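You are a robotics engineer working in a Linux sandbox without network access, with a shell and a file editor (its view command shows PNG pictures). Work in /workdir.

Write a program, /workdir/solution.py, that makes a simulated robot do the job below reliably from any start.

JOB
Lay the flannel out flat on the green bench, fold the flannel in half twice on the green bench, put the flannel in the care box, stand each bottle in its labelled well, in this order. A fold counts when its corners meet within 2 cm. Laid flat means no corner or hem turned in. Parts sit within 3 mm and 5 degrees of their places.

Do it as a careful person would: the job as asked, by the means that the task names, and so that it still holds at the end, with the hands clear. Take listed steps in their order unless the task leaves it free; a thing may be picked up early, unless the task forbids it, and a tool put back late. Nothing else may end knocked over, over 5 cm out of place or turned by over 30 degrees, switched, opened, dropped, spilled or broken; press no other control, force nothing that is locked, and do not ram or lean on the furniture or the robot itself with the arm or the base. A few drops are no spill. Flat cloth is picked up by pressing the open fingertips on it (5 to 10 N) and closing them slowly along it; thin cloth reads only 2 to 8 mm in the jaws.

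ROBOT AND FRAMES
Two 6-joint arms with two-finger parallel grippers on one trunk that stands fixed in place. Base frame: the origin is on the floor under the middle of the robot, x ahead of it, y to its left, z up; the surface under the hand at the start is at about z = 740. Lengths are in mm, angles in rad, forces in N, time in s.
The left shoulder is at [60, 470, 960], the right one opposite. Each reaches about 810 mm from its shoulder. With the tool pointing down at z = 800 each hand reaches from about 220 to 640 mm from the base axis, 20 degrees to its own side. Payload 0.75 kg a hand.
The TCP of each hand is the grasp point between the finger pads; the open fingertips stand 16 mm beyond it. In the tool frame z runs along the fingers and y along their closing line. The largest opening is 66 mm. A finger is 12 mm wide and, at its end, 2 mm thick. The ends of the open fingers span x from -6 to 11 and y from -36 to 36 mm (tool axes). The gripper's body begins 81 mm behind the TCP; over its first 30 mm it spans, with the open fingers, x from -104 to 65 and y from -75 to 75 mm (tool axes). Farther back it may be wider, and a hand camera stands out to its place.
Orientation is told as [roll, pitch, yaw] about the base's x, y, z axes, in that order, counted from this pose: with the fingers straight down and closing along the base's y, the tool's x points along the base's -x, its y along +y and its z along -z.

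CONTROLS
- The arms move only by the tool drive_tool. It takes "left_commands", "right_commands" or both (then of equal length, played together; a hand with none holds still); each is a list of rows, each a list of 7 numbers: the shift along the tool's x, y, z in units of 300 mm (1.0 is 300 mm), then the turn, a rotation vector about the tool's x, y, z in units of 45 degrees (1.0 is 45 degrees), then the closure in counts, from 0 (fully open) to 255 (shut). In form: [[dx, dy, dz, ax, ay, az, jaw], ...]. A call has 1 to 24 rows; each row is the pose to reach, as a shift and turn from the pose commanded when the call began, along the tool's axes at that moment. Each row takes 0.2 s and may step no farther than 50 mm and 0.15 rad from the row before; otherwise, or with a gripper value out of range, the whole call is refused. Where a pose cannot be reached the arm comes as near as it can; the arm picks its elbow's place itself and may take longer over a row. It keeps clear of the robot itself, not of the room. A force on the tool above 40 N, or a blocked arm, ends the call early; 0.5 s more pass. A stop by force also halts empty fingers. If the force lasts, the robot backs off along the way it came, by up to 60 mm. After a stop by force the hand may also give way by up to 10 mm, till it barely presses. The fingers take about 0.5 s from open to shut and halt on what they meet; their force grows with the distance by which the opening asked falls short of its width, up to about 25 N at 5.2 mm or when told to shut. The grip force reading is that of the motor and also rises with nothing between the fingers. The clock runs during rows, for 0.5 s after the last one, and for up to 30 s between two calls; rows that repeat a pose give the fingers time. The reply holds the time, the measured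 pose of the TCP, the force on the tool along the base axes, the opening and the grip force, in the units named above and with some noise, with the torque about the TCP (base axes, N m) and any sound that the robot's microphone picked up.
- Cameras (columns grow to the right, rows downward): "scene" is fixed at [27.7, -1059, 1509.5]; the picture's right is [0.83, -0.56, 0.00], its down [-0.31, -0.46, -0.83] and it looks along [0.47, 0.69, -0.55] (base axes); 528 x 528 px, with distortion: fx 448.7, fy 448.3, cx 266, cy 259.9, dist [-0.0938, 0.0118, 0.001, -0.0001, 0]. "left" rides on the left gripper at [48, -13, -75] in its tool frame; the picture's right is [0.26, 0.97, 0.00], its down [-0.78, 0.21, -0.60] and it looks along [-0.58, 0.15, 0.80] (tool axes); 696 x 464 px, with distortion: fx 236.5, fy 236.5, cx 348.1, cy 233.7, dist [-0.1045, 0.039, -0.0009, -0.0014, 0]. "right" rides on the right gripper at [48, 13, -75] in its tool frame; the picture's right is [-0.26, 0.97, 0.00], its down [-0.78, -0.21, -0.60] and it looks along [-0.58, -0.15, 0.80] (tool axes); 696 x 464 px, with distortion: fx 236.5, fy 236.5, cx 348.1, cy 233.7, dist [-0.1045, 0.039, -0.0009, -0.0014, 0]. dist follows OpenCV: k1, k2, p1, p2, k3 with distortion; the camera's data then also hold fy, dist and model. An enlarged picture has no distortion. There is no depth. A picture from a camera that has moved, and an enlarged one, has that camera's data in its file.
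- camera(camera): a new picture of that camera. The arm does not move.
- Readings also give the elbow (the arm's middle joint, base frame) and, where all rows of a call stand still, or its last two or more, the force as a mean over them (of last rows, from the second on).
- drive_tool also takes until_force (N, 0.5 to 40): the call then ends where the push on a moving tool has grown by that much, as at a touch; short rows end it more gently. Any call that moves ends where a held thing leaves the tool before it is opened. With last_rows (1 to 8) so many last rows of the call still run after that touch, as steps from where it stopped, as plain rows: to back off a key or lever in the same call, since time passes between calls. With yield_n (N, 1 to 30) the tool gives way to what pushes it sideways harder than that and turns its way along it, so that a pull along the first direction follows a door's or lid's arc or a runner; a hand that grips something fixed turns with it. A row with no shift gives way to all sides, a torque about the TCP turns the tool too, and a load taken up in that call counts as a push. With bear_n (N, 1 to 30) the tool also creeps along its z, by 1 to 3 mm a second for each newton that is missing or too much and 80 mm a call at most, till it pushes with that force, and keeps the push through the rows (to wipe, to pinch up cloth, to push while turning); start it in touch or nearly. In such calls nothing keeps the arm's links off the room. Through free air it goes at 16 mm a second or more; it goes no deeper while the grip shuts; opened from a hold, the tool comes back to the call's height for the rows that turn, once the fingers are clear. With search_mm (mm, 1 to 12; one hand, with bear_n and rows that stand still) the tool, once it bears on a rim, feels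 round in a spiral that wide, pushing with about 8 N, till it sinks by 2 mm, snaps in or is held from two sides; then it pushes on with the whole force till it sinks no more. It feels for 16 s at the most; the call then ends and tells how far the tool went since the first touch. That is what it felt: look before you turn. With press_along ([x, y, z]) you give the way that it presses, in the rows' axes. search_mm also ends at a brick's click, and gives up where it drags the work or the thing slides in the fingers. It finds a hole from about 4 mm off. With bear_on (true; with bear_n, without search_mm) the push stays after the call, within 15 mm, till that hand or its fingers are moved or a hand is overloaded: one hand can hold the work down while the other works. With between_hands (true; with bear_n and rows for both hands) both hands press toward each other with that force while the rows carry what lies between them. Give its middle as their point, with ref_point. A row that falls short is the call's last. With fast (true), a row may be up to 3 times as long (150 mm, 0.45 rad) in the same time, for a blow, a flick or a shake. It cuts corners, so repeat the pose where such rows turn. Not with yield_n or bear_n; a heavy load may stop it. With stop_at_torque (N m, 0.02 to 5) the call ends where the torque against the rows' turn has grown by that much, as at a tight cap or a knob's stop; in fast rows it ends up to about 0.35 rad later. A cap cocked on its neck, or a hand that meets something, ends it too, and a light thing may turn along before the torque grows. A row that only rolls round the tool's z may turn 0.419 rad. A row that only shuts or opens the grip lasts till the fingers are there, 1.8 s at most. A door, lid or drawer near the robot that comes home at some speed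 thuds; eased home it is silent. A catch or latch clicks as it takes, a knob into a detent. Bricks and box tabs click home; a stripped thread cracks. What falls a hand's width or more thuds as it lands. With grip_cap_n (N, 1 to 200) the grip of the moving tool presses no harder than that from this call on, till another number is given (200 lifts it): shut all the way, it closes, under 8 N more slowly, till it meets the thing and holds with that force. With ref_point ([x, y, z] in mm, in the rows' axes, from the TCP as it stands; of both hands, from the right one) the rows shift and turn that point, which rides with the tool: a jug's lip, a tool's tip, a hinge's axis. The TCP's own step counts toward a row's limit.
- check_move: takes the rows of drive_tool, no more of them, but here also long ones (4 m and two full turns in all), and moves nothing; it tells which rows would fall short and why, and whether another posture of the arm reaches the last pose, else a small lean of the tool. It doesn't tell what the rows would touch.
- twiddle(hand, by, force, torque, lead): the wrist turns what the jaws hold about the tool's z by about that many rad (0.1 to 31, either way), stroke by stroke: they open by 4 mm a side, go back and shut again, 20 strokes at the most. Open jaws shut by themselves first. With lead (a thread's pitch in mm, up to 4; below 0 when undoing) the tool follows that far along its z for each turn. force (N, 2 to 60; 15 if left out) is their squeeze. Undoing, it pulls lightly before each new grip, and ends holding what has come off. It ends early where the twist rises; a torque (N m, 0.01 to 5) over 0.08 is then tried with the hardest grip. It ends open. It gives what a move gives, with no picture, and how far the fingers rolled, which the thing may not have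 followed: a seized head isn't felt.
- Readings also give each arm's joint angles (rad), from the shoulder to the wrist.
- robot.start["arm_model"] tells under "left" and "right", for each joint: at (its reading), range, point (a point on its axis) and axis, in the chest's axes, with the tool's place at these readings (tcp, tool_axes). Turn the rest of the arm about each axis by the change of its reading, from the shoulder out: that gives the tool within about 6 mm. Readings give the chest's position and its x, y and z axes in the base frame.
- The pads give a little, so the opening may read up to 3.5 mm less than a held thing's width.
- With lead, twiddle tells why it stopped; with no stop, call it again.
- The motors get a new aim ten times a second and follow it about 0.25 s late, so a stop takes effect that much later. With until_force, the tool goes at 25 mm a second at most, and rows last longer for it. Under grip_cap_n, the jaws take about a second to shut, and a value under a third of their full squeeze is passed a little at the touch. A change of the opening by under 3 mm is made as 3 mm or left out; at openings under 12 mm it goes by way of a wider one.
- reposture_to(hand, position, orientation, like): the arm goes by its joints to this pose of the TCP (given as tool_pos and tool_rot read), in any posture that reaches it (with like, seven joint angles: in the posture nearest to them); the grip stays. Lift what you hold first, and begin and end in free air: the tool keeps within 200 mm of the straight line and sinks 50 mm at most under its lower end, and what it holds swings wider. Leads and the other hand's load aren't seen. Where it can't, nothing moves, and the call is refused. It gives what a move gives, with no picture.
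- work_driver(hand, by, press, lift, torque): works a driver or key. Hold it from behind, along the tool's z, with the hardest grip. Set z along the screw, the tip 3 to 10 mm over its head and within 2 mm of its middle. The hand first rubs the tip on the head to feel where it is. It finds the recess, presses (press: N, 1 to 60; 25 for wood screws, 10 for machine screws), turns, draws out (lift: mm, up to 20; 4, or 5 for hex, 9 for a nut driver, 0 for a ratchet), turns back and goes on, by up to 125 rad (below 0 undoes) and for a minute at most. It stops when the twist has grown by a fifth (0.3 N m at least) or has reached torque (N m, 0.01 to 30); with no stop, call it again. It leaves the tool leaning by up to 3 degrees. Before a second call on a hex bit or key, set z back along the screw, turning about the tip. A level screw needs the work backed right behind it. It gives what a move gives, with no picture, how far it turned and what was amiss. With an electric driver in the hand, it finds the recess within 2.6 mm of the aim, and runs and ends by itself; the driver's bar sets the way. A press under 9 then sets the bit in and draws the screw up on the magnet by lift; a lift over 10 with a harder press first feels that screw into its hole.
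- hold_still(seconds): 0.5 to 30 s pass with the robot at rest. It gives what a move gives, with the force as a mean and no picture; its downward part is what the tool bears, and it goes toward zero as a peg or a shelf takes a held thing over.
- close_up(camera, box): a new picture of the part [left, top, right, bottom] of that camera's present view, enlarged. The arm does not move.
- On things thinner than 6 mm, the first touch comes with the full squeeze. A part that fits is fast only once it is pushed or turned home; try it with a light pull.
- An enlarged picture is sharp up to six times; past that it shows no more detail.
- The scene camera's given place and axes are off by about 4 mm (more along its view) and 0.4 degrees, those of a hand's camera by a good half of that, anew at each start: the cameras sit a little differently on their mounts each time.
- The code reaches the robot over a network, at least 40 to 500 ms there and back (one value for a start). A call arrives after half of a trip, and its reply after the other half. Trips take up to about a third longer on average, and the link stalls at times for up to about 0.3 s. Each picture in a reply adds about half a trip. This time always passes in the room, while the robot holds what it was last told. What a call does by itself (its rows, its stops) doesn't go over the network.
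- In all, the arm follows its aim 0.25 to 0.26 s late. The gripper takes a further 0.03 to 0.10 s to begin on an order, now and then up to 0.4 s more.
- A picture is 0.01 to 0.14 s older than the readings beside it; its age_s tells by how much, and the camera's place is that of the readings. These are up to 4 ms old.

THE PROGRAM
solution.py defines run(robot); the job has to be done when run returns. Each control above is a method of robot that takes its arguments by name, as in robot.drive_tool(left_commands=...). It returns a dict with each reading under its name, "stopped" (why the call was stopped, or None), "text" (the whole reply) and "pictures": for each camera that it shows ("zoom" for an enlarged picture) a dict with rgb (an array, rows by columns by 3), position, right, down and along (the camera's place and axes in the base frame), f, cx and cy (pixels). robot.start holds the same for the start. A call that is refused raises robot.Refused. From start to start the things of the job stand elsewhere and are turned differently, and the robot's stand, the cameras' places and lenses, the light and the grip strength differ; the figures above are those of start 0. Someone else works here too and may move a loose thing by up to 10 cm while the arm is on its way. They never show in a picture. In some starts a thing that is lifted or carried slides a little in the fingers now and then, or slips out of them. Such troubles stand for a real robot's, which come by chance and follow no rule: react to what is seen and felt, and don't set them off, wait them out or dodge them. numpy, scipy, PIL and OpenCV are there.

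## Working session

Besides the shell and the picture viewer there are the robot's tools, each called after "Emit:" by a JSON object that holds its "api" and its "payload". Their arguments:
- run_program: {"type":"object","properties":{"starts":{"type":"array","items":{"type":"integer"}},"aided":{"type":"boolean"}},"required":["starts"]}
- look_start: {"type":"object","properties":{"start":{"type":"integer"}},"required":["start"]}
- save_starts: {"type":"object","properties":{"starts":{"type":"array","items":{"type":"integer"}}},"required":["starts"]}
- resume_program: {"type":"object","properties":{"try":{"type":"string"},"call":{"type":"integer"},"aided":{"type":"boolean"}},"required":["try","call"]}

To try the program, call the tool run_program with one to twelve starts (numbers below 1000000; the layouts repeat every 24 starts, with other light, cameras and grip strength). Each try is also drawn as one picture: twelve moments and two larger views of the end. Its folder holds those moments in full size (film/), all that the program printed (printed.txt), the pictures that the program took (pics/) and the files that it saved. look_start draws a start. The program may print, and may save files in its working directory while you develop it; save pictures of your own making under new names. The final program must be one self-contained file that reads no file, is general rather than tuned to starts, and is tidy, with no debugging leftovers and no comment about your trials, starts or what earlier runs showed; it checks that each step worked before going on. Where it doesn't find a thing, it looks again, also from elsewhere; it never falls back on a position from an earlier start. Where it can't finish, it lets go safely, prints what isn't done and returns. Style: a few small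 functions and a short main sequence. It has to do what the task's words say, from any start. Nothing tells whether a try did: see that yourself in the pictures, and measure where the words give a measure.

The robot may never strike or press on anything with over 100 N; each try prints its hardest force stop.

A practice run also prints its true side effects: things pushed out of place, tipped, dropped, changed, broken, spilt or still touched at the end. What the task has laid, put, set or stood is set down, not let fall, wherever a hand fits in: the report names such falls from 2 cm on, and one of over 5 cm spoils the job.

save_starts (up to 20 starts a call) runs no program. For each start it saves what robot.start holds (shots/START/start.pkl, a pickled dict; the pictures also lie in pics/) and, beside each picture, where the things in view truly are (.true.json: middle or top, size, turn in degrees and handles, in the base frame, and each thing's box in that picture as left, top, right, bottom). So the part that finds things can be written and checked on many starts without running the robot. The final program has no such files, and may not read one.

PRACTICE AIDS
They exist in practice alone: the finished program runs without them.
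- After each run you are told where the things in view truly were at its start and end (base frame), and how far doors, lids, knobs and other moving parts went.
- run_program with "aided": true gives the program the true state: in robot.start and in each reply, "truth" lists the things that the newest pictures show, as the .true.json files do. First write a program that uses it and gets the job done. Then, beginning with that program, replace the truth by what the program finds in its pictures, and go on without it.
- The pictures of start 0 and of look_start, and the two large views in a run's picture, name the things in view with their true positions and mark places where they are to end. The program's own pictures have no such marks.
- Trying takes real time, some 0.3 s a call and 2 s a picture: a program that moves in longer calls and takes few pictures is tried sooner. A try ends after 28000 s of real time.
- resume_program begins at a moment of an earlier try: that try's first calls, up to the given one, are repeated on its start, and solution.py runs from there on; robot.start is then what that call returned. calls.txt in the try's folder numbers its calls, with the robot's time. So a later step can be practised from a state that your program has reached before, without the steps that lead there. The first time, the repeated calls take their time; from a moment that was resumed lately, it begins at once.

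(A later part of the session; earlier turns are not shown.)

```bash
cd /workdir; cat src/cloth.py
```

```text
# ---------------------------------------------------------------- seeing the flannel

class Sheet:
    """The flannel's shape on the bench, as several views show it together."""
    CELL = 1.5

    def __init__(self, rig, views, earlier=None):
        self.points = grid(rig.bench, BENCH_HALF - 3, self.CELL, 1)
        pictures = [view.from_above(self.points) for view in views]
        green = np.any([is_green(rgb) for rgb in pictures], 0)
        shown = np.any([is_orange(rgb, view.gain) for rgb, view in zip(pictures, views)], 0)
        orange = (shown if earlier is None else shown | earlier.mask) & ~green
        orange = cv2.morphologyEx(orange.astype(np.uint8), cv2.MORPH_CLOSE, np.ones((3, 3)))
        contours = cv2.findContours(orange, cv2.RETR_EXTERNAL, cv2.CHAIN_APPROX_NONE)[0]
        contour = max(contours, key=cv2.contourArea, default=None)
        if contour is None or cv2.contourArea(contour) * self.CELL ** 2 < 3000:
            raise Trouble("the flannel is not to be seen")
        self.mask = cv2.drawContours(np.zeros_like(orange), [contour], 0, 1, -1) > 0
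        self.area = self.mask.sum() * self.CELL ** 2
        self.inside = self.points[self.mask]
        self.raised = self.points[shown & ~self.mask]  # what stands above the bench shows beside its own place
        self.middle = self.inside.mean(0)
        cells = contour[:, 0, 1], contour[:, 0, 0]
        self.outline = self.points[cells]
        self.clear = cv2.dilate(green.astype(np.uint8), np.ones((9, 9)))[cells] > 0

    def angles(self, cells):
        """The inner angle at each point of the outline, between the points so many cells to either side."""
        before, after = (np.roll(self.outline, k, 0) - self.outline for k in (cells, -cells))
        return np.arctan2(np.cross(after, before)[:, 2], (before * after).sum(1)) % math.tau

    def bulk(self, point):
        """How much the cloth near a point stands up from the bench (0 to 1)."""
        return (norm(self.raised - point) < 40).sum() * self.CELL ** 2 / (math.pi * 40 ** 2)

    def tips(self):
        """Points that stand out: for each its place, the way out and how much it looks like a corner (0 to 1)."""
        angles = np.array([self.angles(cells) for cells in (10, 20, 32)])
        sharp = angles[1]
        peaks = (sharp < 2.5) & np.all([sharp <= np.roll(sharp, k) for k in range(-14, 15)], 0)
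        outward = unit(2 * self.outline - np.roll(self.outline, 20, 0) - np.roll(self.outline, -20, 0))
        square = np.exp(-(((angles - 1.64) / 0.33) ** 2).mean(0)) * self.clear
        return [(self.outline[k], outward[k], square[k] * (0.5 + 0.5 * math.exp(-self.bulk(self.outline[k]) / 0.08)))
                for k in np.flatnonzero(peaks & self.clear)]

    def same_tip(self, point, outward):
        """The tip that another look showed at about this place."""
        near = self.outline[norm(self.outline - point) < 45]
        if len(near) == 0:
            raise Trouble("the flannel is no longer where it was")
        return near[(near @ outward).argmax()]

    def grip_near(self, point, yaw, gap, margin):
        """The place nearest to a point at which both open fingertips stand on the cloth."""
        depth = cv2.distanceTransform(self.mask.astype(np.uint8), cv2.DIST_L2, 5) * self.CELL
        places = self.inside[norm(self.inside - point) < 90]
        ends = [a * toward(yaw) + b * toward(yaw + math.pi / 2) for a in (-5, 5) for b in (-gap / 2, 0, gap / 2)]
        cells = np.round((places[:, None] + ends - self.points[0, 0])[..., :2] / self.CELL).astype(int)
        cells = np.clip(cells, 0, np.array(depth.shape) - 1)
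        short = np.maximum(margin - depth[cells[..., 0], cells[..., 1]], 0).sum(1)
        return places[(norm(places - point) + 4 * short).argmin()]

    def corners(self):
        """Where the four straight sides of the outline meet: near right, far right, far left, near left."""
        corners = np.c_[cv2.boxPoints(cv2.minAreaRect(self.outline[:, :2].astype(np.float32))), [TOP] * 4]
        corners = np.array(sorted(corners, key=lambda corner: bearing(corner - self.middle)))
        for window in (25, 12, 8):
            lines = []
            for a, b in zip(corners, np.roll(corners, -1, 0)):
                along = (self.outline - a) @ unit(b - a) / norm(b - a)
                off = (self.outline - a) @ np.cross(UP, unit(b - a))
                side = self.outline[(along > 0.08) & (along < 0.92) & (np.abs(off) < window)]
                side = side if len(side) >= 10 else np.array([a, b])
                lines.append(cv2.fitLine(side[:, :2].astype(np.float32), cv2.DIST_HUBER, 0, 0.01, 0.01).ravel())
            corners = np.array([at_height(p[2:] + p[:2] * np.linalg.lstsq(np.c_[p[:2], -q[:2]], q[2:] - p[2:])[0][0], 0)
                                for p, q in zip(lines[-1:] + lines, lines)])
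        return corners

    def missing(self, corners):
        """How far each of these corners lies from the cloth."""
        return norm(self.outline[:, None] - corners).min(0)


def sides(corners):
    return norm(np.roll(corners, -1, 0) - corners)


def lane(rig, half=CLOTH / 2):
    """The y along which the flannel, reaching so far to either side, is worked: between the arms and clear of the box."""
    return max(0.0, on_box(rig.box, BOX_CORNERS)[:, 1].max() + 35 + max(half, CLOTH / 2))


def near_edge(rig):
    return rig.bench[0] - BENCH_HALF[0]


def watching(hand, point):
    """A pose well above the bench from which the hand's camera sees around this point."""
    way = (point - SHOULDER[hand]) * [1, 1, 0]
    reach = np.clip(norm(way) - 290, 240, 330)
    tilt = min(math.atan2(norm(way) - reach, 330) - 0.1, 0.75)
    return at_height(SHOULDER[hand] + reach * unit(way), 330), facing(bearing(way), tilt)


def views_of(rig, point, hands=HANDS):
    """Pictures of a place by the scene camera and by these empty hands."""
    rise(rig, hands)
    for hand in hands:
        rig.unwind(hand)
        rig.gap[hand] = OPEN
    rig.move({hand: [watching(hand, point)] for hand in hands})
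    return [rig.look(hand) for hand in hands] + [rig.look_at(point, 330)]


def survey(rig, point):
    """The flannel, looked for at this place first and then all over the bench."""
    for place in (point, at_height(rig.bench + [-150, 300], 0), at_height(rig.bench - [150, 200], 0)):
        views = views_of(rig, place)
        try:
            sheet = Sheet(rig, views)
        except Trouble:
            continue
        return sheet if norm(sheet.middle - place) < 130 else Sheet(rig, views_of(rig, sheet.middle))
    raise Trouble("the flannel is not to be seen")


# ---------------------------------------------------------------- handling the flannel

def rise(rig, hands, height=130):
    low = {hand: rig.pose(hand) for hand in hands if rig.tip(hand)[2] < TOP + height - 20}
    if low:
        rig.move({hand: [leaned(hand, tip + (TOP + height - tip[2]) * unit(UP - 0.5 * axes[:, 2]), axes)]
                  for hand, (tip, axes) in low.items()})


def holds(rig, hand):
    return rig.gap[hand] == 0 and 0.6 < rig.opening(hand) < 15


def pinch(rig, poses, gap, follow=STILL):
    """Presses the open fingertips on the cloth and closes them along it, the hands following one finger."""
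    stand(rig, poses, gap)
    gaps = [gap] * 10 + [*np.linspace(gap, 0, 12)] + [0.0] * 2
    if rig.bear({hand: [(follow * (gap - g) / 2, STILL, g) for g in gaps] for hand in poses}, 6):
        rig.drive({hand: [(STILL, STILL, 0.0)] * 3 for hand in poses}, may_stop=True)
    return all(holds(rig, hand) for hand in poses)


def release(rig, hands, gap=30.0):
    rig.drive({hand: [(STILL, STILL, g) for g in np.linspace(4, gap, 5)] for hand in hands}, may_stop=True)


def let_go(rig, hands):
    release(rig, hands)
    rise(rig, hands)


def iron(rig, ways):
    """Presses the shut fingertips on the cloth and opens them, the hands following the finger that goes this way."""
    gaps = [0.0] * 10 + [*np.linspace(4, 60, 14)]
    lines = {hand: level(rig.pose(hand)[1][:, 1]) for hand in ways}
    rig.bear({hand: [(lines[hand] * (lines[hand] @ way) * gap / 2, STILL, gap) for gap in gaps]
              for hand, way in ways.items()}, 4)
    if min(rig.opening(hand) for hand in ways) < 25:
        release(rig, ways)
    rise(rig, ways)


def take(rig, sheet, hand, point, outward, inset, axes):
    """Pinches the cloth by one of its tips, or this far off it, after a close look."""
    for gap, margin in ((38, 4), (52, 7)):
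        rig.gap[hand] = OPEN
        rig.move({hand: [(at_height(point + inset - 25 * outward, 0) + 120 * unit(UP - axes[:, 2]), axes)]})
        sheet = Sheet(rig, [rig.look(hand)], sheet)
        point = sheet.same_tip(point, outward)
        place = sheet.grip_near(point + inset, bearing(-axes[:, 0]), gap, margin)
        if pinch(rig, {hand: (place, axes)}, gap, 0.8 * axes[:, 1] * (unit(place - point) @ axes[:, 1])):
            return
        let_go(rig, [hand])
    raise Trouble("the fingers do not get hold of the flannel")


def pinch_poses(hand, point, yaw):
    """Ways to stand both fingertips on the bench at a point, each with how poor it is; yaw is the one wished for."""
    options = []
    for twist in (0, 0.4, -0.4, 0.8, -0.8, 1.2, -1.2, 1.57, -1.57):
        tilts = [tilt for tilt in np.arange(0, 0.85, 0.05) if reaches(hand, at_height(point, -5), facing(yaw + twist, tilt))]
        if abs(yaw + twist - bearing(point - SHOULDER[hand])) < 2.0:
            for tilt in {*tilts[:1], *[tilt for tilt in tilts if tilt > 0.44][:1]}:
                pose = point, facing(yaw + twist, tilt)
                options.append((14 * abs(twist) + 15 * tilt + 100 * max(tilt - 0.6, 0), balls(hand, *pose), pose[1]))
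    return options


def grips(hand, point, outward, yaw, inset=STILL):
    """The like for pinching a tip, each with what take() needs."""
    return [(cost, cover, (point, outward, inset, axes))
            for cost, cover, axes in pinch_poses(hand, point + inset - 25 * outward, yaw)]


def best_grips(lefts, rights):
    """The least poor of these ways for both hands, and how poor it is."""
    best = np.inf, None
    for a in sorted(lefts, key=lambda way: way[0]):
        for b in rights:
            if a[0] + b[0] < best[0] and (room := room_between(a[1], b[1])) > 20:
                best = min(best, (a[0] + b[0] + 2 * max(45 - room, 0), {"left": a[2], "right": b[2]}),
                           key=lambda option: option[0])
    return best


def choose_pair(sheet):
    """Two tips, most likely neighbouring corners, with the way to take each."""
    best, tips = (-2.0, None), sheet.tips()
    for left in tips:
        for right in tips:
            apart, yaw = norm(left[0] - right[0]), bearing(np.cross(left[0] - right[0], UP))
            if 170 < apart < (350 if sheet.area > 55000 else 450) and abs(yaw) < 1.9:
                cost, pair = best_grips(grips("left", *left[:2], yaw), grips("right", *right[:2], yaw))
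                score = 1.5 * (left[2] + right[2]) - abs(apart - CLOTH) / 90 - (cost + 10 * abs(yaw)) / 70
                best = max(best, (score, pair), key=lambda option: option[0])
    return best[1]


def hem_pair(sheet, far, inset):
    """The ways to take the near or the far hem, this far from its corners."""
    corners = sheet.corners()[[2, 1] if far else [3, 0]]
    along, ways = unit(corners[0] - corners[1]), []
    for hand, corner in zip(HANDS, corners):
        outward, shift = unit(corner - sheet.middle), -SIDE[hand] * inset * along
        tip = sheet.same_tip(corner, outward)
        ways.append(grips(hand, tip, outward, bearing(np.cross(along, UP)), shift + corner - tip if inset else STILL))
    return best_grips(*ways)[1]


def trail(rig, hand):
    """Lets the flannel hang from one hand and draws it out on the bench toward the other arm."""
    end = vec(max(410, near_edge(rig) + 140), -SIDE[hand] * 45, 0)
    way = SIDE[hand] * LEFT * (1 if hand == "left" else 0.4)
    tip = rig.tip(hand)
    track = [at_height((tip + end + 200 * way) / 2, max(tip[2] - TOP, 200)), at_height(end + 420 * way, 410)]
    rig.move({hand: [reaching(hand, point) for point in track]}, 32, ease=5)
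    track = [at_height(end + along * way, height) for along, height in ((370, 360), (190, 180), (0, 18))]
    rig.move({hand: [reaching(hand, point) for point in track]}, 32, ease=5)
    iron(rig, {hand: STILL})


def fetch(rig, sheet):
    """Takes the likeliest corner with one hand and trails the flannel out."""
    options = [(tip[2] + norm(tip[0] - sheet.middle) / 100 - cost / 30 + (hand == "left"), hand, grip)
               for tip in sheet.tips() for hand in HANDS
               for cost, _, grip in grips(hand, *tip[:2], bearing(tip[0] - SHOULDER[hand]))]
    if not options:
        raise Trouble("the flannel is out of reach")
    _, hand, grip = max(options, key=lambda option: option[0])
    take(rig, sheet, hand, *grip)
    trail(rig, hand)


def span(rig):
    return norm(rig.tip("left") - rig.tip("right"))


def holding(middle, half, twists, lean=0.3):
    """Poses with the hands to either side of middle, each twisted as it took the cloth, and room between them."""
    yaw = bearing(np.cross(half, UP))
    while True:
        poses = {hand: leaned(hand, middle + SIDE[hand] * half,
                              turn(-SIDE[hand] * lean * toward(yaw)) @ facing(yaw + twists[hand])) for hand in HANDS}
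        lean += 0.1
        if room_between(*(balls(hand, *poses[hand]) for hand in HANDS)) > 30 or lean > 0.9:
            return poses


def squared(poses):
    """The like poses in which each hand's two fingertips are level, if the arms have room for them."""
    level_poses = {}
    for hand, (tip, axes) in poses.items():
        options = pinch_poses(hand, tip, bearing(np.cross(axes[:, 1], UP)))
        level_poses[hand] = tip, min(options, key=lambda option: option[0])[2] if options else axes
    return level_poses if room_between(*(balls(hand, *level_poses[hand]) for hand in HANDS)) > 15 else poses


def carry(rig, stations, step=30.0):
    rig.move({hand: [poses[hand] for poses in stations] for hand in HANDS}, step, ease=5)


def stretch(rig, poses):
    """Moves the hands apart till the cloth between them holds them back."""
    for step in range(18):
        before = span(rig)
        rig.move({hand: [(rig.tip(hand) + SIDE[hand] * 7 * LEFT, poses[hand][1])] for hand in HANDS})
        if step > 1 and span(rig) - before < 10.5:
            break


def lay(rig, sheet, turn_over):
    """Lifts the flannel between the hands, pulls it taut and draws it out on the bench."""
    left, right = rig.tip("left"), rig.tip("right")
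    middle, half = (left + right) / 2, (left - right) * [0.5, 0.5, 0]
    ahead = level(np.cross(half, UP))
    twists = {hand: turn_between(facing(bearing(ahead)), facing(bearing(-rig.pose(hand)[1][:, 0])))[2] for hand in HANDS}
    near = max(NEAR, near_edge(rig) + 25)
    outward = ((middle - sheet.middle) @ ahead > 0) != turn_over
    start, end = (230, 605) if outward else (near + 375, near)
    high, width = vec(470, lane(rig), TOP + 335), norm(half) - 13
    carry(rig, [holding(at_height(middle, 60), half, twists, 0.1),
                holding(at_height((middle + high) / 2, 240), width * level(level(half) + LEFT), twists),
                holding(high, width * LEFT, twists)])
    stretch(rig, holding(high, width * LEFT, twists))
    half = (span(rig) / 2 - 2) * LEFT

    def station(share, height, lean=0.3):
        return holding(vec(start + share * (end - start), lane(rig, half[1] + 5), TOP + height), half, twists, lean)

    carry(rig, [station(0, 320)], 25)
    carry(rig, [station(0.2, 275), station(0.62, 125, 0.2), station(0.88, 50, 0.1), squared(station(1, 20, 0))], 28)
    if turn_over:
        let_go(rig, HANDS)
    else:
        iron(rig, {hand: 0.6 * SIDE[hand] * LEFT for hand in HANDS})


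def put_down(rig):
    """After a mishap: brings whatever the hands still hold down to the bench and lets go."""
    for _ in range(3):
        holders = [hand for hand in HANDS if holds(rig, hand)]
        try:
            if len(holders) == 1 and rig.tip(holders[0])[2] > TOP + 100:
                rig.grip({*HANDS} - {*holders}, OPEN)
                park(rig, {*HANDS} - {*holders})
                trail(rig, holders[0])
            elif holders:
                shift = AHEAD * (near_edge(rig) + 170 - rig.tip(holders[0])[0]) * (rig.tip(holders[0])[2] > TOP + 100)
                rig.move({hand: [leaned(hand, tip, rig.pose(hand)[1])
                                 for tip in (rig.tip(hand) + shift, at_height(rig.tip(hand) + shift, 25))]
                          for hand in holders}, 30)
            return let_go(rig, HANDS)
        except Trouble:
            continue


def stand(rig, poses, gap, height=13):
    """Brings the fingertips to just above these points of the bench."""
    rig.gap.update({hand: gap for hand in poses})
    low = {hand: (at_height(point, height + 11 * math.sin(tilt_of(axes))) - 2 * level(point - SHOULDER[hand]), axes)
           for hand, (point, axes) in poses.items()}  # pressing spreads an arm a little
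    rig.move({hand: [(tip + 60 * UP, axes), (tip + 8 * UP, axes)] for hand, (tip, axes) in low.items()})
    rig.settle(low, 2.0, 0.015)


def sweep(rig, corner, way):
    """Pins the cloth with one fingertip while the other, held a little higher, strokes a corner outward."""
    options = [(cost + 100 * abs(axes[:, 0] @ way), hand, axes) for hand in HANDS for side in (-1, 1)
               for cost, _, axes in pinch_poses(hand, corner - 30 * way, bearing(side * np.cross(UP, way)))]
    if options:
        _, hand, axes = min(options, key=lambda option: option[0])
        heel = 8 * math.sin(tilt_of(axes)) * level(axes[:, 2])
        stand(rig, {hand: (corner - 64 * way + heel, turn(0.05 * np.cross(way, UP)) @ axes)}, 0.0)
        gaps = [0.0] * 9 + [*np.linspace(4, OPEN, 13)] + [OPEN] * 2
        rig.bear({hand: [(way * gap / 2, STILL, gap) for gap in gaps]}, 4)
        rise(rig, [hand])
        rig.move({hand: [watching(hand, corner)]})


def flaws(sheet, leeway):
    """The numbers of the corners that are turned in or stand up."""
    corners = sheet.corners()
    bulks = np.array([sheet.bulk(point) for point in corners])
    return {*np.flatnonzero((sheet.missing(corners) > leeway) | (bulks > leeway / 100))}


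def is_spread(sheet, leeway):
    """Whether the flannel has its full length and width."""
    return (np.sort(sides(sheet.corners())) > vec(293, 293, 312, 312) - leeway).all() and sheet.area > 92500 - 350 * leeway


def shake_out(rig, sheet, pair, turn_over=False):
    if pair is None:
        return fetch(rig, sheet)
    for hand in HANDS:
        take(rig, sheet, hand, *pair[hand])
    lay(rig, sheet, turn_over)


def smooth(rig, sheet, bad):
    """Strokes these corners outward."""
    corners = sheet.corners()
    for k in bad:
        sweep(rig, corners[k], unit(unit(corners[k] - corners[[k - 1, k - 3]]).sum(0)))


def flatten(rig):
    """Shakes the flannel out and smooths it till it lies flat, and returns its shape."""
    place, areas, relays, swept, free_hem = vec(450, lane(rig) + 120, TOP), [], 0, False, None
    for _ in range(ROUNDS):
        sheet = survey(rig, place)
        place, leeway = vec(450, lane(rig), TOP), 9 + relays
        bad = flaws(sheet, leeway)
        if is_spread(sheet, leeway) and not bad:
            return sheet
        nearly = sheet.area > 80000 and sheet.missing(sheet.corners()).max() < 45
        areas.append(sheet.area)
        try:
            if bad and not swept and (free_hem is not None or is_spread(sheet, 16)):
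                swept = True
                smooth(rig, sheet, bad if free_hem is None else bad & ({1, 2} if free_hem else {0, 3}))
                continue
            swept, far, free_hem = False, free_hem, None
            if far is not None:
                shake_out(rig, sheet, hem_pair(sheet, far, 0))
            elif nearly:
                relays += 1
                far = len(bad & {0, 3}) > len(bad & {1, 2})
                free_hem = far if relays % 3 == 2 and bad else None
                shake_out(rig, sheet, hem_pair(sheet, far, 0 if free_hem is None else 40), free_hem is not None)
            elif len(areas) > 2 and sheet.area < min(1.05 * areas[-3], 65000):
                areas = []
                fetch(rig, sheet)
            else:
                shake_out(rig, sheet, choose_pair(sheet))
        except Trouble:
            put_down(rig)
    return survey(rig, place)
```

```bash
cd /workdir; cat src/bottles.py; cat src/fold.py
```

```text
# ---------------------------------------------------------------- seeing the bottles and the box

def greenness(rgb):
    return np.clip((rgb[..., 1] - np.maximum(rgb[..., 0], rgb[..., 2])) / (rgb[..., 1] + 15) / 0.15, 0, 1)


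def likeness(view, name, feet, way=UP, sunk=False):
    """How much the picture looks like this bottle (0 to 1) with its foot at each of a grid of places."""
    radius, height, redness = BOTTLES[name]
    sight = view.position - feet
    near = radius * unit(sight - (sight @ way)[..., None] * way)
    body, label, cap = (view.from_above(feet + offset) for offset in (
        0.9 * near + (height - 24) * way if sunk else near + 12 * way, near + 48 * way, 0.6 * near + (height - 5) * way))
    tests = ((np.abs(np.log((body[..., 0] + 1) / (body[..., 1] + 1) / redness)) < 0.23) & (body[..., 1] > 2.1 * body[..., 2]),
             (label.min(-1) > 0.62 * label.max(-1)) & (label[..., 0] > np.maximum(0.88 * label[..., 1], 70)),
             (cap.max(-1) > 1) & (cap.max(-1) < 75) & ~is_green(cap))
    return np.prod([cv2.blur(test.astype(np.float32), (4, 4)) for test in tests], 0)


def fit_bottle(view, name, guess, whole=True):
    """The place near a guess at which the outline of the bottle, or of its lower part, stands out best from the green."""
    radius, height, _ = BOTTLES[name]
    yaw = bearing(view.position - guess)
    rim = [(toward(yaw + a), radius - 1, 0.5) for a in np.linspace(-1.2, 1.2, 13)]
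    rim += [(toward(yaw + side * 1.45), radius, z) for side in (-1, 1) for z in np.linspace(4, height - 30 if whole else 22, 9)]
    rim += [(-toward(yaw + a), 11, height) for a in np.linspace(-1, 1, 7) if whole]
    outer, inner = (np.array([(r + step) * way + z * UP for way, r, z in rim]) for step in (1.5, -1.5))
    for half, step in ((16, 2), (3, 0.25)):
        places = grid(guess, half, step).reshape(-1, 1, 3)
        contrast = (greenness(view.from_above(places + outer)) - greenness(view.from_above(places + inner))).mean(1)
        guess = places[contrast > contrast.max() - 0.02, 0].mean(0)
    return guess, contrast.max()


def off_box(box, points):
    """How far these points lie outside the box's outline."""
    local = ((points - at_height(box, 0)) @ turn(UP * box[2]))[..., :2]
    return np.maximum(local - BOX_CORNERS[0, :2], BOX_CORNERS[2, :2] - local).max(-1)


def find_bottles(rig, names):
    """Where these bottles stand on the bench; one that is seen nowhere is left out."""
    places = grid(rig.bench, BENCH_HALF - 10, 3)
    scores = dict.fromkeys(names, 0.0)
    for look, (x, y) in enumerate(((100, -300), (100, -30), (-100, -400), (100, 250), (-150, 0), (200, -450))):
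        point = at_height(rig.bench + [x, y], 0)
        for view in views_of(rig, point, ["right" if point[1] < 100 else "left"]):
            scores = {name: scores[name] + likeness(view, name, places) * (off_box(rig.box, places) > 5) for name in names}
        if look and all(score.max() > 0.9 for score in scores.values()):
            break
    return {name: places[np.unravel_index(score.argmax(), score.shape)]
            for name, score in scores.items() if score.max() > 0.5}


def find_box(rig):
    """Looks where the box stands now."""
    views = views_of(rig, on_box(rig.box, STILL), ["right"])
    for guess in (rig.box, rough_box(views[0], rig.bench)):
        box, rest = fit_borders(views, lambda view, box: (view, [part[-64:] for part in borders(rig.bench, box, view.position)]),
                                guess, vec(40, 40, 0.2), (20, 12, 6, 4, 3))
        if rest < 1.2:
            rig.box = box
            return views
    raise Trouble("the care box is not to be seen")


def find_well(view, box, name):
    """The middle of the mouth of the well that fits this bottle, and how clearly it shows (0 to 1)."""
    radius = BOTTLES[name][0] + 0.8
    points = on_box(box, grid(vec(0, WELLS), (108, 36), 0.5, STRIP - TOP))
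    red = view.from_above(points)[..., 0]
    light = np.clip(red / np.percentile(red, 75) - 0.5, 0, 0.5) * 2
    off = norm(grid(STILL, 24, 0.5)[..., :2]) - radius
    ring = np.sign(off) * (np.abs(off) < 2.5)
    fit = cv2.filter2D(light, -1, ring / np.where(ring > 0, (ring > 0).sum(), (ring < 0).sum()))[40:-40, 40:-40]
    return points[40:-40, 40:-40][fit > fit.max() - 0.01].mean(0), fit.max()


def seated(rig):
    """The places of the bottles that stand in the wells."""
    views = [*find_box(rig), rig.look_at(on_box(rig.box, vec(0, WELLS, 50)), 130)]
    places = on_box(rig.box, grid(vec(0, WELLS), (90, 6), 1.5, 4 - TOP))
    scores = {name: sum(likeness(view, name, places, sunk=True) for view in views) for name in BOTTLES}
    say({n: round(float(s.max()), 2) for n, s in scores.items()})
    return {name: places[np.unravel_index(score.argmax(), score.shape)] for name, score in scores.items() if score.max() > 0.5}


# ---------------------------------------------------------------- handling the bottles

def around(point, others, tilts):
    """The best axes for the right hand to hold a bottle at this point, clear of other bottles."""
    options = []
    for spin in (0, 0.3, -0.3, 0.6, -0.6, 0.9, -0.9):
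        for tilt in tilts:
            axes = facing(bearing(point - SHOULDER["right"]) + spin, tilt)
            tip = point + TIP * axes[:, 2]
            middles, radii = balls("right", tip, axes)
            cover = np.vstack([tip + FINGER_BALLS[:, :3] @ axes.T, middles[2:]]), np.r_[FINGER_BALLS[:, 3], radii[2:]]
            room = min([room_between(cover, (other + np.outer([20, 50, 84], UP), 18)) for other in others], default=99)
            options.append((100 * tilt + 15 * abs(spin) + 4 * max(10 - room, 0) + 20 * overreach("right", tip, axes), axes))
    return min(options, key=lambda option: option[0])[1]


def pick(rig, name, foot, others):
    """Grips a bottle below its shoulder and notes where its foot is from the fingertips, in the tool's axes."""
    radius, height, _ = BOTTLES[name]
    axes = around(at_height(foot, height - 36), others, np.arange(0, 1.2, 0.04))
    rig.gap["right"] = OPEN
    for back in (110, 70):
        rig.move({"right": [(at_height(foot, height - 36) + back * (UP - 1.2 * axes[:, 2] * [1, 1, 0]), axes)]})
        foot, contrast = fit_bottle(rig.look("right"), name, foot)
        if contrast < 0.45:
            raise Trouble(f"the {name} bottle is no longer where it was")
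    tip = at_height(foot, height - 36) + TIP * axes[:, 2]
    rig.settle({"right": (tip + 62 * UP - 10 * axes[:, 2], axes)}, 2.5)
    rig.move({"right": [(tip - 10 * axes[:, 2], axes)]}, 25)
    rig.settle({"right": (tip, axes)})
    rig.drive({"right": [(STILL, STILL, gap) for gap in (54, 46, 40, 34, 28, 20, 0, 0)]}, may_stop=True)
    if abs(rig.opening("right") - 2 * radius + 1.5) > 4:
        raise Trouble(f"the fingers have missed the {name} bottle")
    seen, contrast = fit_bottle(rig.look("right"), name, foot, whole=False)
    tip, rig.gripped = rig.pose("right")
    rig.held = ((seen if contrast > 0.5 and norm(seen - foot) < 5 else foot) - tip) @ rig.gripped


def held_foot(rig):
    tip, axes = rig.pose("right")
    return tip + axes @ rig.held


def upright(rig, point, others):
    """The right hand's axes for standing the held bottle at this point."""
    axes = rig.gripped
    best = around(at_height(point, 60), others, [tilt_of(axes)])
    return turn(UP * (bearing(np.cross(best[:, 1], UP)) - bearing(np.cross(axes[:, 1], UP)))) @ axes


def with_foot(rig, point, height, axes):
    """The pose that has the held bottle's foot at this height above a point."""
    return at_height(point, height) - axes @ rig.held, axes


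def bring(rig, point, height, axes, others):
    """Carries the held bottle to above this point, over whatever is in the way."""
    start, now = held_foot(rig), rig.pose("right")[1]
    track = np.linspace(start, point, 20)
    over = max(height, 48 if off_box(rig.box, track).min() < 35 else 18)
    over = 120 if any(norm((track - other)[:, :2]).min() < 65 for other in others) else over
    rig.move({"right": [with_foot(rig, start, over, now), with_foot(rig, point, over, axes)]}, 35, ease=3)
    rig.settle({"right": with_foot(rig, point, height, axes)}, 2.5)
    if rig.opening("right") < 20:
        raise Trouble("the bottle has slipped from the fingers")


def lower(rig, force, aim=None, wiggle=0.0):
    """Lets the held bottle down, circling about a point, till it bears on something; returns the height of its foot."""
    off = STILL if aim is None else (aim - held_foot(rig)) * [1, 1, 0]
    rows = [min(k / 4, 1) * (off + wiggle * min((23 - k) / 4, 1) * toward(k * math.pi / 4)) for k in range(24)]
    rig.bear({"right": [(shift, STILL, 0.0) for shift in rows[:12 if aim is None else 24]]}, force)
    return held_foot(rig)[2] - TOP


def leave(rig):
    """Opens the right hand and lifts it off a standing bottle."""
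    width = rig.opening("right")
    rig.drive({"right": [(STILL, STILL, min(width + more, OPEN)) for more in (5, 12, 22)]}, may_stop=True)
    tip, axes = rig.pose("right")
    rig.move({"right": [(tip + 70 * UP - 10 * axes[:, 2], axes), leaned("right", tip + 120 * UP - 30 * axes[:, 2], axes)]}, 30)


def free_spot(rig, others):
    """A place beyond the box, away from the flannel's lane, that the right hand reaches well."""
    spots = grid(vec(rig.box[0] + 235, -480), (60, 130), 10).reshape(-1, 3)
    cost = norm(spots - at_height(SHOULDER["right"], 0)) + 0.3 * np.abs(spots[:, 1] + 450)
    cost += 1000 * (np.abs(spots[:, :2] - rig.bench) > BENCH_HALF - 35).any(1)
    return spots[(cost + sum(20 * np.maximum(85 - norm(spots - other), 0) for other in others)).argmin()]


def set_aside(rig, others):
    """Stands the held bottle on a free part of the bench."""
    spot = free_spot(rig, others)
    bring(rig, spot, 10, upright(rig, spot, others), others)
    lower(rig, 4)
    leave(rig)


def stand_in_well(rig, name, well, others):
    """Looks at the held bottle's well from close by and lets the bottle down into it."""
    axes = upright(rig, well, others)
    beside = 54 * level(axes[:, 1]) - 110 * math.sin(tilt_of(axes)) * level(axes[:, 2])
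    for _ in range(3):
        bring(rig, well + beside, 48, axes, others)
        well, clearness = find_well(rig.look("right"), rig.box, name)
        if clearness < 0.38:
            raise Trouble(f"the well for the {name} bottle is not to be seen")
        rig.move({"right": [with_foot(rig, well, 46, axes)]})
        rig.settle({"right": with_foot(rig, well, 31, axes)}, 1.0)
        if any(lower(rig, 8, well, wiggle) < 6.5 for wiggle in (0, 2, 3, 5)):
            return leave(rig)
    raise Trouble(f"the {name} bottle does not go into its well")


def move_bottle(rig, feet, names, others, into_well):
    """Takes the nearest of the named bottles and stands it aside or, if it is near enough, in its well."""
    name = min(names, key=lambda name: norm(feet[name] - SHOULDER["right"]))
    others = [*others, *(foot for other, foot in feet.items() if other != name)]
    try:
        if into_well and norm((feet[name] - SHOULDER["right"])[:2]) < 622:
            well = find_well(views_of(rig, on_box(rig.box, vec(-60, WELLS, 0)), ["right"])[0], rig.box, name)[0]
            pick(rig, name, feet[name], others)
            stand_in_well(rig, name, well, others)
        else:
            pick(rig, name, feet[name], others)
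            set_aside(rig, others)
    except Trouble:
        if rig.gap["right"] == 0 and rig.opening("right") > 20 and rig.held is not None:
            set_aside(rig, others)
        else:
            leave(rig)
    rig.held = None


def clear_lane(rig):
    """Stands the bottles aside that are where the flannel and the hands have to go."""
    for _ in range(6):
        feet = find_bottles(rig, BOTTLES)
        names = [name for name, foot in feet.items() if foot[1] > lane(rig) - 310 or foot[0] < rig.box[0] + 145]
        if not names:
            return
        move_bottle(rig, feet, names, [], False)


def place_bottles(rig):
    """Stands each bottle in its well."""
    for _ in range(10):
        wells = seated(rig)
        if len(wells) == len(BOTTLES):
            return
        feet = find_bottles(rig, [name for name in BOTTLES if name not in wells])
        if not feet:
            break
        move_bottle(rig, feet, feet, wells.values(), True)
    raise Trouble("not every bottle is seen standing in its well")


# ---------------------------------------------------------------- folding the flannel and putting it away

def edgewise(lean, nod=0.3, yaw=0.0):
    """Tool axes with one finger above the other: the fingers lean by lean toward the left and by nod ahead."""
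    return turn(UP * yaw) @ turn(AHEAD * lean) @ facing(0, nod)


def upward(axes):
    """The way from the lower fingertip to the upper one."""
    return axes[:, 1] * np.sign(axes[2, 1])


def by_lower(point, height, axes, gap):
    """The pose that has the lower fingertip at this height above a point."""
    return at_height(point, height) + gap / 2 * upward(axes), axes


def clamp(rig, hand, least, share=0.3):
    """Shuts the fingers on layers at least this thick, the hand sinking by a share of their travel."""
    gap, way = rig.gap[hand], upward(rig.pose(hand)[1])
    rig.drive({hand: [(-share * (gap - g) * way, STILL, g) for g in [*np.linspace(gap, 0, 12), 0.0, 0.0]]}, may_stop=True)
    if rig.opening(hand) < least:
        raise Trouble("the fingers have missed a layer of the flannel")


def side_grip(sheet, hand):
    """The pose for pinching the middle of this hand's side hem."""
    corners = sheet.corners()
    inward = SIDE[hand] * level(corners[:2].mean(0) - corners[2:].mean(0))
    return (corners[2:] if hand == "left" else corners[:2]).mean(0) + 14 * inward, facing(bearing(inward), 0.5)


def first_fold(rig, sheet, length):
    """Lifts the flannel by the middles of its side hems and lays it down doubled; the hands keep hold of the fold."""
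    for _ in range(2):
        poses = {hand: side_grip(sheet, hand) for hand in HANDS}
        rig.move({hand: [(at_height(point, 130) + SIDE[hand] * 50 * LEFT, axes)] for hand, (point, axes) in poses.items()})
        rig.grip(HANDS, OPEN)
        sheets = {hand: Sheet(rig, [rig.look(hand)], sheet) for hand in HANDS}
        if norm(sheets["left"].middle - sheet.middle) < 12:
            break
        sheet = survey(rig, sheet.middle)
    poses = {hand: side_grip(sheets[hand], hand) for hand in HANDS}
    if not pinch(rig, poses, 44):
        raise Trouble("the fingers do not get hold of the side hems")
    across = poses["left"][0] - poses["right"][0]
    middle, half, hang = (rig.tip("left") + rig.tip("right")) / 2, norm(across) / 2 + 1.5, length / 2 - 19
    end = vec(max(325, near_edge(rig) + 35), max(lane(rig), 30), 0)

    def station(point, height, lean=0.0, way=LEFT):
        return {hand: leaned(hand, at_height(point + SIDE[hand] * half * way, height),
                             turn(-lean * LEFT) @ facing(bearing(-SIDE[hand] * way), 0.5)) for hand in HANDS}

    carry(rig, [station(middle, 40, 0, level(across)), station(middle, hang + 50, 0, level(across)),
                station(end + 215 * AHEAD, hang + 45, 0.3)], 22)
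    rig.settle(station(end + 215 * AHEAD, hang + 20, 0.3), 2, 0.1)
    rig.play([station(end + x * AHEAD, hang + z, 0.3) for x, z in ((145, 6), (60, -45), (45, -60), (45, -60))], fast=True)
    carry(rig, [station(end, 22)], 18)


def take_end(rig):
    """The right hand holds the fold up, so that the left one can take both layers of the strip's end by their faces."""
    end = at_height(rig.tip("left"), 0)
    release(rig, ["right"], 36)
    rise(rig, ["right"], 90)

    def pinching(x, y, height):
        return end + vec(x, y, height), facing(-math.pi / 2, 0.7)

    def astride(x, y, height, swing=0.0):
        return leaned("right", end + vec(x, y, height), turn(-swing * LEFT) @ facing(math.pi / 2, 0.7))

    def at_hem(x, y, height, swing=0.8, lean=-1.1):
        return end + vec(x, y, height), turn(swing * LEFT) @ edgewise(lean, 0.4)

    rig.gap["right"] = 50
    rig.move({"left": [pinching(8, -4, 55)]}, 12)
    rig.move({"right": [astride(6, -95, 110)]})
    rig.move({"right": [astride(6, -45, 44)], "left": [pinching(8, -4, 55)]}, 15)
    rig.settle({"right": astride(6, -45, 44), "left": pinching(8, -4, 55)}, 3, 0.05)
    clamp(rig, "right", 1.0, 0.0)
    release(rig, ["left"], 36)
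    rig.move({"left": [pinching(8, 56, 105)]}, 20)
    rig.gap["left"] = OPEN
    rig.move({"left": [at_hem(68, 100, 65)]})
    rig.move({"right": [astride(52, -45, 109, 0.3)], "left": [at_hem(68, 70, 45)]}, 12)
    rig.settle({"right": astride(52, -45, 109, 0.3), "left": at_hem(68, 60, 40)}, 3, 0.05)
    rig.move({"left": [at_hem(68, 0, 38)]}, 12)
    clamp(rig, "left", 1.0, 0.0)
    rig.move({"left": [at_hem(66, 4, 32, 0, -0.95)], "right": [astride(-4, -45, 34)]}, 10)
    release(rig, ["right"], 36)
    rig.move({"right": [astride(-4, -85, 100)]})


def second_fold(rig, width):
    """Draws the strip out straight and turns the end that the left hand holds over onto the other end."""
    start = vec(rig.tip("left")[0] + 8, 335, TOP)
    rig.move({"right": [watching("right", start - 200 * LEFT)]})
    rig.move({"left": [(start + 32 * UP, edgewise(-0.9))]}, 20, ease=5)
    corners = Sheet(rig, views_of(rig, start - 170 * LEFT, ["right"])).corners()
    way, start = level(corners[:2].mean(0) - corners[2:].mean(0)), rig.tip("left")
    travel = 2 * (corners[:2].mean(0) - start) @ way - width - 10

    def pose(along, height, lean):
        return leaned("left", at_height(start + along * way, height), edgewise(lean, yaw=bearing(way) + math.pi / 2))

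    rig.move({"left": [pose(14, 58, -0.4), pose(47, 72, 0.15), pose(89, 68, 0.45), pose(124, 66, 0.5),
                       pose(travel - 70, 66, 0.5), pose(travel - 5, 45, 0.5)]}, 14, ease=3)
    rig.settle({"left": pose(travel, 24, 0.5)}, 2, 0.1)
    release(rig, ["left"], 26)
    rig.move({"left": [pose(travel + 35, 45, 0.45), pose(travel + 35, 120, 0.4)]}, 12)


def fold(rig, sheet):
    """Folds the flat flannel in half twice and returns the shape of the stack."""
    lengths = sides(sheet.corners())
    length, width = lengths[::2].mean(), lengths[1::2].mean()
    first_fold(rig, sheet, length)
    take_end(rig)
    second_fold(rig, width)
    stack = survey(rig, rig.tip("left") + 60 * LEFT)
    return stack


def press(rig, hand, point, axes):
    """Stands the open fingertips on the stack."""
    stand(rig, {hand: (point, axes)}, OPEN, 19)
    rig.bear({hand: [(STILL, STILL, OPEN)] * 10}, 4)


def turn_round(rig, stack):
    """Turns the stack on the bench, so that its last fold faces the box."""
    corners = stack.corners()
    yaw = bearing(stack.middle - SHOULDER["left"]) + math.pi / 2
    angle = math.pi + bearing(corners[1] + corners[2] - corners[0] - corners[3])
    press(rig, "left", corners.mean(0), facing(yaw))
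    tip = rig.tip("left")
    for shares in np.arange(1, 33).reshape(2, 16) / 32:
        rig.play([{"left": (tip + 40 * share * AHEAD, facing(yaw - angle * share))} for share in shares],
                 may_stop=True, bear_n=4, press_along=[0, 0, 1])
    rise(rig, ["left"])


def put_in_box(rig, stack):
    """The right hand takes the stack by its fold, while the left one holds it still, and draws it into the box."""
    corners = stack.corners()
    edge, inward = corners[:2].mean(0), np.cross(UP, level(corners[1] - corners[0]))
    yaw = bearing(inward) - math.pi / 2
    axes, rig.gap["right"] = edgewise(0.95, 0, yaw), 50
    rig.move({"right": [by_lower(edge - 60 * inward, 120, axes, 50), by_lower(edge - 25 * inward, 25, axes, 50)]})
    rig.settle({"right": by_lower(edge - 20 * inward, 8, axes, 50)})
    press(rig, "left", edge + 80 * inward, facing(bearing(-inward), 0.4))
    rig.bear({"right": [(STILL, STILL, 50)] * 14}, 3)
    rig.bear({"right": [(along * inward, STILL, 50) for along in np.linspace(2, 46, 20)]}, 3)
    clamp(rig, "right", 2.5)
    rig.move({"left": [(at_height(edge + 120 * inward, 120), rig.pose("left")[1]), watching("left", on_box(rig.box, STILL))]})

    def pose(y, height, lean):
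        return leaned("right", on_box(rig.box, vec(0, y, height)), edgewise(lean, 0, rig.box[2]))

    rig.move({"right": [(at_height(rig.tip("right") - 30 * inward, 32), edgewise(0.78, 0, yaw)), pose(200, 45, 0.75),
                        pose(150, 64, 0.85)]}, 22, ease=5)
    rig.move({"right": [pose(70, 62, 0.95), pose(10, 55, 0.9), pose(-27, 45, 0.85), pose(-47, 24, 0.8)]}, 14, ease=5)
    release(rig, ["right"], 28)
    rig.move({"right": [pose(-84, 58, 0.8), pose(-94, 130, 0.4)]}, 12)
```

```bash
cd /workdir; cat src/dbg.py; cat dev/w1.py; cat dev/st.py; cat dev/gl.py; cat dev/parts; cat dev/lv.py; cat dev/mb.py
```

```text
# ================= development aids
import pickle, time, traceback, re
np.set_printoptions(precision=1, suppress=True, linewidth=220, legacy='1.25')
X,Y,Z0=AHEAD,LEFT,STILL
class Spy:
    def __init__(s, robot):
        s.r=robot; s.start=robot.start; s.Refused=robot.Refused; s.n=0; s.truth={}; s.t0=time.time(); s.clock=0; s.note(robot.start)
    def note(s, r):
        s.last=r
        for t in r.get('truth') or []:
            s.truth.setdefault(t['name'],{}).update(t)
        if 'clock' in r: s.clock=r['clock']
    def __getattr__(s, name):
        f=getattr(s.r,name)
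        def call(**k):
            r=f(**k); s.n+=1; s.note(r)
            for h in HANDS:
                j=r.get(h+'_joint angles')
                if j and name=='drive_tool' and h+'_commands' in k and (abs(j[4])>1.9 or abs(j[5])<.12 or j[5]<0 or abs(j[6])>2.8): say('WRIST',h,j,r[h+'_tool_pos'])
            if name=='reposture_to': say('REPOSTURE',k['hand'],r[k['hand']+'_joint angles'])
            if r.get('stopped'): say('STOP', r['stopped'][:130])
            if name=='drive_tool':
                t=' | '.join(l for l in r['text'].split('\n') if not re.match(r'^(clock|left_|right_|chest)',l) and l.strip())
                if not r.get('stopped') and re.search('short|near|reach|limit|thud|sound|slid|slip|felt|sank',t): say('TEXT',t[:260])
            return r
        return call
SPY=RIG=None
def say(*a):
    with open('log.txt','a') as f: print(f'[{SPY.n} t={SPY.clock:.0f} r={time.time()-SPY.t0:.0f}]',*a,file=f)
def dump(view,name):
    im=view.rgb if hasattr(view,'rgb') else view
    cv2.imwrite(f'v{SPY.n:03d}_{name}.jpg',np.clip(im,0,255).astype(np.uint8)[...,::-1],[1,92])
def keep(name,*things):
    def small(t):
        if isinstance(t,View):
            t=copy.copy(t); t.rgb=np.clip(t.rgb,0,255).astype(np.uint8); return dict(t.__dict__)
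        if isinstance(t,(list,tuple)): return [small(u) for u in t]
        return t
    pickle.dump([small(things),copy.deepcopy(SPY.truth)],open(f'k{SPY.n:03d}_{name}.pkl','wb'))
def aided(): return 'flannel' in SPY.truth
def own(): return np.array(SPY.truth['flannel']['own_corners']) if aided() else np.zeros((4,3))
def told():
    t=SPY.truth.get('flannel'); return f"{np.array(t['own_corners']).astype(int).tolist()} open {t['lies_open']} top {t['top_z']}" if t else ''
def meet():
    c=own(); return np.sort(norm(c[:,None]-c)[np.triu_indices(4,1)]).round().astype(int).tolist()
def snap(rig,name,point=None,radius=260):
    if point is None: point=vec(*SPY.truth['flannel']['centre']) if aided() else vec(430,80,760)
    v=rig.look_at(point,radius); dump(v,name); say(name,told(),meet()); return v
def gaps(rig): return [rig.opening(h) for h in HANDS]
def state(rig,h,tag):
    r=rig.reading; say(tag,h,'tip',rig.tip(h),'tilt %.0f'%np.degrees(tilt_of(rig.pose(h)[1])),'gap',r[h+'_finger_gap'],'F',r[h+'_ft_force'])
def cal_text(rig): return 'CAL='+repr(dict(error={k:np.round(v,5).tolist() for k,v in rig.error.items()},bench=np.round(rig.bench,2).tolist(),box=np.round(rig.box,4).tolist()))
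def cal_load(rig,c):
    rig.error={k:np.array(v) for k,v in c['error'].items()}; rig.bench=np.array(c['bench']); rig.box=np.array(c['box'])
def begin(robot):
    global SPY,RIG
    SPY=Spy(robot); RIG=Rig(SPY); return RIG
def setup(robot):
    rig=begin(robot); park(rig); find_bench(rig)
    for h in HANDS: calibrate(rig,h)
    say(cal_text(rig)); return rig
def wrap(name,after=None,before=None):
    f=globals().get(name)
    if f is None: return
    def g(*a,**k):
        if before: before(*a,**k)
        r=f(*a,**k)
        if after: after(r,*a,**k)
        return r
    globals()[name]=g
_ti=Trouble.__init__
def _t(s,*a): _ti(s,*a); say('TROUBLE',*a)
Trouble.__init__=_t
_si=Sheet.__init__
def _s(s,rig,views,*a): s.views=views; _si(s,rig,views,*a)
Sheet.__init__=_s
def plan_view(sheet,half=230):
    "rectified views side by side with the outline"
    g=grid(sheet.middle,half,1,1); out=[]
    best=max(sheet.views,key=lambda v:is_orange(v.from_above(g),v.gain).mean()-2*(v.from_above(g).max(-1)<45).mean()+.03*(v.camera=='scene'))
    im=np.clip(best.from_above(g),0,255).astype(np.uint8)[::-1,::-1].copy()
    px=lambda p:(int(half-(p[1]-sheet.middle[1])),int(half-(p[0]-sheet.middle[0])))
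    for p in sheet.outline[::3]: cv2.circle(im,px(p),0,(255,255,255))
    for p in own(): cv2.circle(im,px(p),4,(0,0,255),1)
    return im,px
def _survey(s,rig,*a):
    keep('survey',s.views,rig.bench); c=s.corners()
    say('survey area %.0f'%s.area,'sides',sides(c).round(),'miss',s.missing(c).round(),'bulk',[round(s.bulk(p),2) for p in c],told())
    im,px=plan_view(s)
    for p,o,sc in s.tips(): cv2.putText(im,'%.1f'%sc,px(p+o*14+Y*12),0,.45,(255,255,0),1)
    dump(im,'survey')
wrap('survey',_survey)
_pair=lambda r,s,*a,**k: say('pair',r and [(t[0][:2].round().tolist(),'true' if norm((own()-t[0])[:,:2]).min()<14 else 'no','deep' if t[2].any() else 'end',round(tilt_of(t[3]),2),'c%d'%norm((own()-t[0])[:,:2]).argmin()) for t in r.values()])
wrap('choose_pair',_pair); wrap('hem_pair',_pair)
wrap('pinch',lambda r,rig,poses,gap,*a: say('pinch',r,gap,[(h[0],p[0][:2].round().tolist(),rig.opening(h),'d',int(norm((own()-p[0])[:,:2]).min())) for h,p in poses.items()]))
wrap('stretch',lambda r,rig,p: say('stretched to',int(span(rig)),gaps(rig),rig.reading['left_ft_force'],rig.reading['right_ft_force']),lambda rig,p: say('stretch from',int(span(rig))))
wrap('put_down',None,lambda rig: say('put_down',gaps(rig)))
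wrap('trail',None,lambda rig,h: say('trail',h))
wrap('lay',None,lambda rig,s,turn_over: say('lay flip' if turn_over else 'lay'))
wrap('sweep',None,lambda rig,c,w: say('mend',c))
def tb(name): return np.array(SPY.truth.get(name+' bottle',{}).get('centre',[0,0,0]))
def _fb(r,view,name,guess,whole=True):
    say('fit',name,'err',(r[0]-tb(name))[:2],'moved',(r[0]-guess)[:2],'contrast %.2f'%r[1],whole)
    if r[1]<.55:
        u=view.project(r[0]+10*UP).astype(int); x,y=np.clip(u[0]-150,0,396),np.clip(u[1]-150,0,164); im=view.rgb.copy()
        for p in view.project(np.array([r[0]+BOTTLES[name][0]*toward(a) for a in np.arange(0,6.28,.3)])): cv2.circle(im,tuple(p.round().astype(int)),0,(0,255,255))
        dump(im[y:y+300,x:x+300],'held')
wrap('fit_bottle',_fb)
wrap('find_bottles',lambda r,rig,n: say('bottles',{k:(v[:2].round().tolist(),int(norm((v-tb(k))[:2]))) for k,v in r.items()}))
wrap('find_box',lambda r,rig: say('box',np.round(rig.box[:2],1),round(rig.box[2],3),SPY.truth.get('care box',{}).get('top')))
def _fw(r,view,box,name):
    say('well',name,((r[0]-at_height(box,0))@turn(UP*box[2])),'clear %.2f'%r[1])
    im=view.from_above(grid(r[0],60,.4,STRIP))[::-1,::-1].copy(); cv2.circle(im,(150,150),int((BOTTLES[name][0]+.8)/.4),(255,0,0),1); dump(im,'well')
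wrap('find_well',_fw)
wrap('pick',lambda r,rig,n,*a: say('picked',n,'held',rig.held,'tilt %.2f'%tilt_of(rig.gripped),'gap',rig.opening('right')))
wrap('lower',lambda r,rig,*k: say('lowered to %.1f'%r,k[2:],rig.reading['right_ft_force']))

def _snap(name,radius=200): return lambda r,rig,*a: (snap(rig,name,None,radius),say('gaps',gaps(rig)))
wrap('first_fold',_snap('fold1')); wrap('second_fold',_snap('fold2',130)); wrap('turn_round',_snap('turned',130)); wrap('put_in_box',_snap('boxed',150))
wrap('clamp',lambda r,rig,h,*a: say('clamp',h,rig.opening(h)))
wrap('take_end',_snap('end_taken'))
def run(robot):
    rig=setup(robot)
    try:
        clear_lane(rig)
        sheet=flatten(rig); snap(rig,'FLAT')
        try:
            stack=fold(rig,sheet)
            turn_round(rig,stack); stack=survey(rig,stack.middle+40*X)
            find_box(rig); put_in_box(rig,stack)
        except Trouble: snap(rig,'trouble'); put_down(rig)
        place_bottles(rig); say('BOTTLES')
    except Trouble: pass
    park(rig); snap(rig,'end',on_box(rig.box,vec(0,-20,30)),190)
exec(open('/workdir/dev/lv.py').read())
ims=[];labs=[]
for f in sorted(glob.glob('/workdir/runs/0[6-9]*/k*_survey.pkl')):
    try: rig,views,t=load(f)
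    except Exception: continue
    fl=t.get('flannel')
    if not fl or not 0.23<fl['lies_open']<0.3 or fl['top_z']>782: continue
    s=Sheet(rig,views); c=s.corners()
    if abs(sides(c)-150).max()>30: continue
    own=np.array(fl['own_corners']); meet=norm(own[:,None]-own).max()
    v=views[-1]; g=grid(s.middle,100,1,10)
    red=np.log(cv2.GaussianBlur(v.from_above(g)[...,:2].sum(-1),(0,0),1)+20)
    e=np.hypot(*np.gradient(red))
    inner=np.min([(g-a)@np.cross(UP,unit(b-a)) for a,b in zip(c,np.roll(c,-1,0))],0)>24
    m=np.sort(e[inner])[[-40,-150,-400]]
    print(f.split('runs/')[1][:17],'meet %d'%meet,'top',fl['top_z'],sides(c).round(),int(s.area),(m*1000).round())
    im=np.clip(v.from_above(g),0,255).astype(np.uint8)[...,::-1]; ims.append(np.vstack([im,cv2.cvtColor(np.clip(e*inner*4000,0,255).astype(np.uint8),cv2.COLOR_GRAY2BGR)])); labs.append(f.split('runs/')[1][:12])
montage(ims,10,'/workdir/dev/m0.png',labs,0.9)
def hview(rig,h,p,name):
    "close oblique look by a hand, cropped round p"
    t,a=reaching(h,at_height(p,0),0,.35); rig.gap[h]=OPEN
    rig.move({h:[(at_height(p,0)+95*unit(UP-a[:,2])-25*level(p-SHOULDER[h]),a)]}); v=rig.look(h); u=v.project(p).astype(int)
    x,y=np.clip(u[0]-90,0,516),np.clip(u[1]-90,0,284); dump(v.rgb[y:y+180,x:x+180],name); say(name,told())
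def best_axes(h,p,yaw):
    return min([o for y in (yaw,yaw+math.pi,yaw-math.pi) for o in pinch_poses(h,p,y)],key=lambda o:o[0])[2]
cloth bottles fold
# load kept surveys
import sys,pickle,glob,types,numpy as np,cv2,os
sys.path.insert(0,'/workdir/dev')
src=''.join(open(f'/workdir/src/{p}.py').read() for p in ('core','cloth','bottles','fold'))
exec(src,globals())
from montage import montage
np.set_printoptions(precision=2,suppress=True,linewidth=200,legacy='1.25')
def load(f):
    (vs,bench),truth=pickle.load(open(f,'rb'))
    views=[]
    for d in vs:
        v=View.__new__(View); v.__dict__.update(d); v.rgb=v.rgb.astype(np.float32); v.rgb[...,0]=np.where(v.rgb[...,0]>GLARE*v.gain[0]-1,v.rgb.max(-1),v.rgb[...,0]); views.append(v)
    c=None
    try: c=eval([l for l in open(os.path.dirname(f)+'/log.txt') if 'CAL=' in l][0].split('CAL=')[1])
    except Exception: pass
    rig=types.SimpleNamespace(bench=bench,box=np.array(c['box']) if c else np.r_[bench+[-130,-264],0])
    return rig,views,truth
# montage of a batch: mb.py 044 name lastN cols scale [starts]
import sys,glob,cv2,os,re,numpy as np
sys.path.insert(0,'/workdir/dev')
from montage import montage
b,name,n,cols,sc=sys.argv[1],sys.argv[2],int(sys.argv[3]),int(sys.argv[4]),float(sys.argv[5])
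ds=sorted(glob.glob(f'/workdir/runs/{b}_*'),key=lambda d:int(d.split('start')[1]))
if len(sys.argv)>6: ds=[d for d in ds if d.split('start')[1] in sys.argv[6].split(',')]
ims=[];labs=[]
for d in ds:
    f=[x for x in sorted(glob.glob(d+'/v*.jpg')) if re.search('_('+name+').jpg',x)]
    f=f[-n:] if n>0 else f[:-n]
    for x in f:
        i=cv2.imread(x); ims.append(cv2.resize(i,None,fx=500/max(i.shape[:2]),fy=500/max(i.shape[:2]),interpolation=cv2.INTER_AREA)); labs.append(d.split('start')[1]+' '+os.path.basename(x)[1:-4])
    for _ in range(abs(n)-len(f) if abs(n)<=cols else 0): ims.append(np.zeros((500,500,3),np.uint8)); labs.append('')
montage(ims,cols,'/workdir/dev/m0.png',labs,sc); print(len(ims))
```

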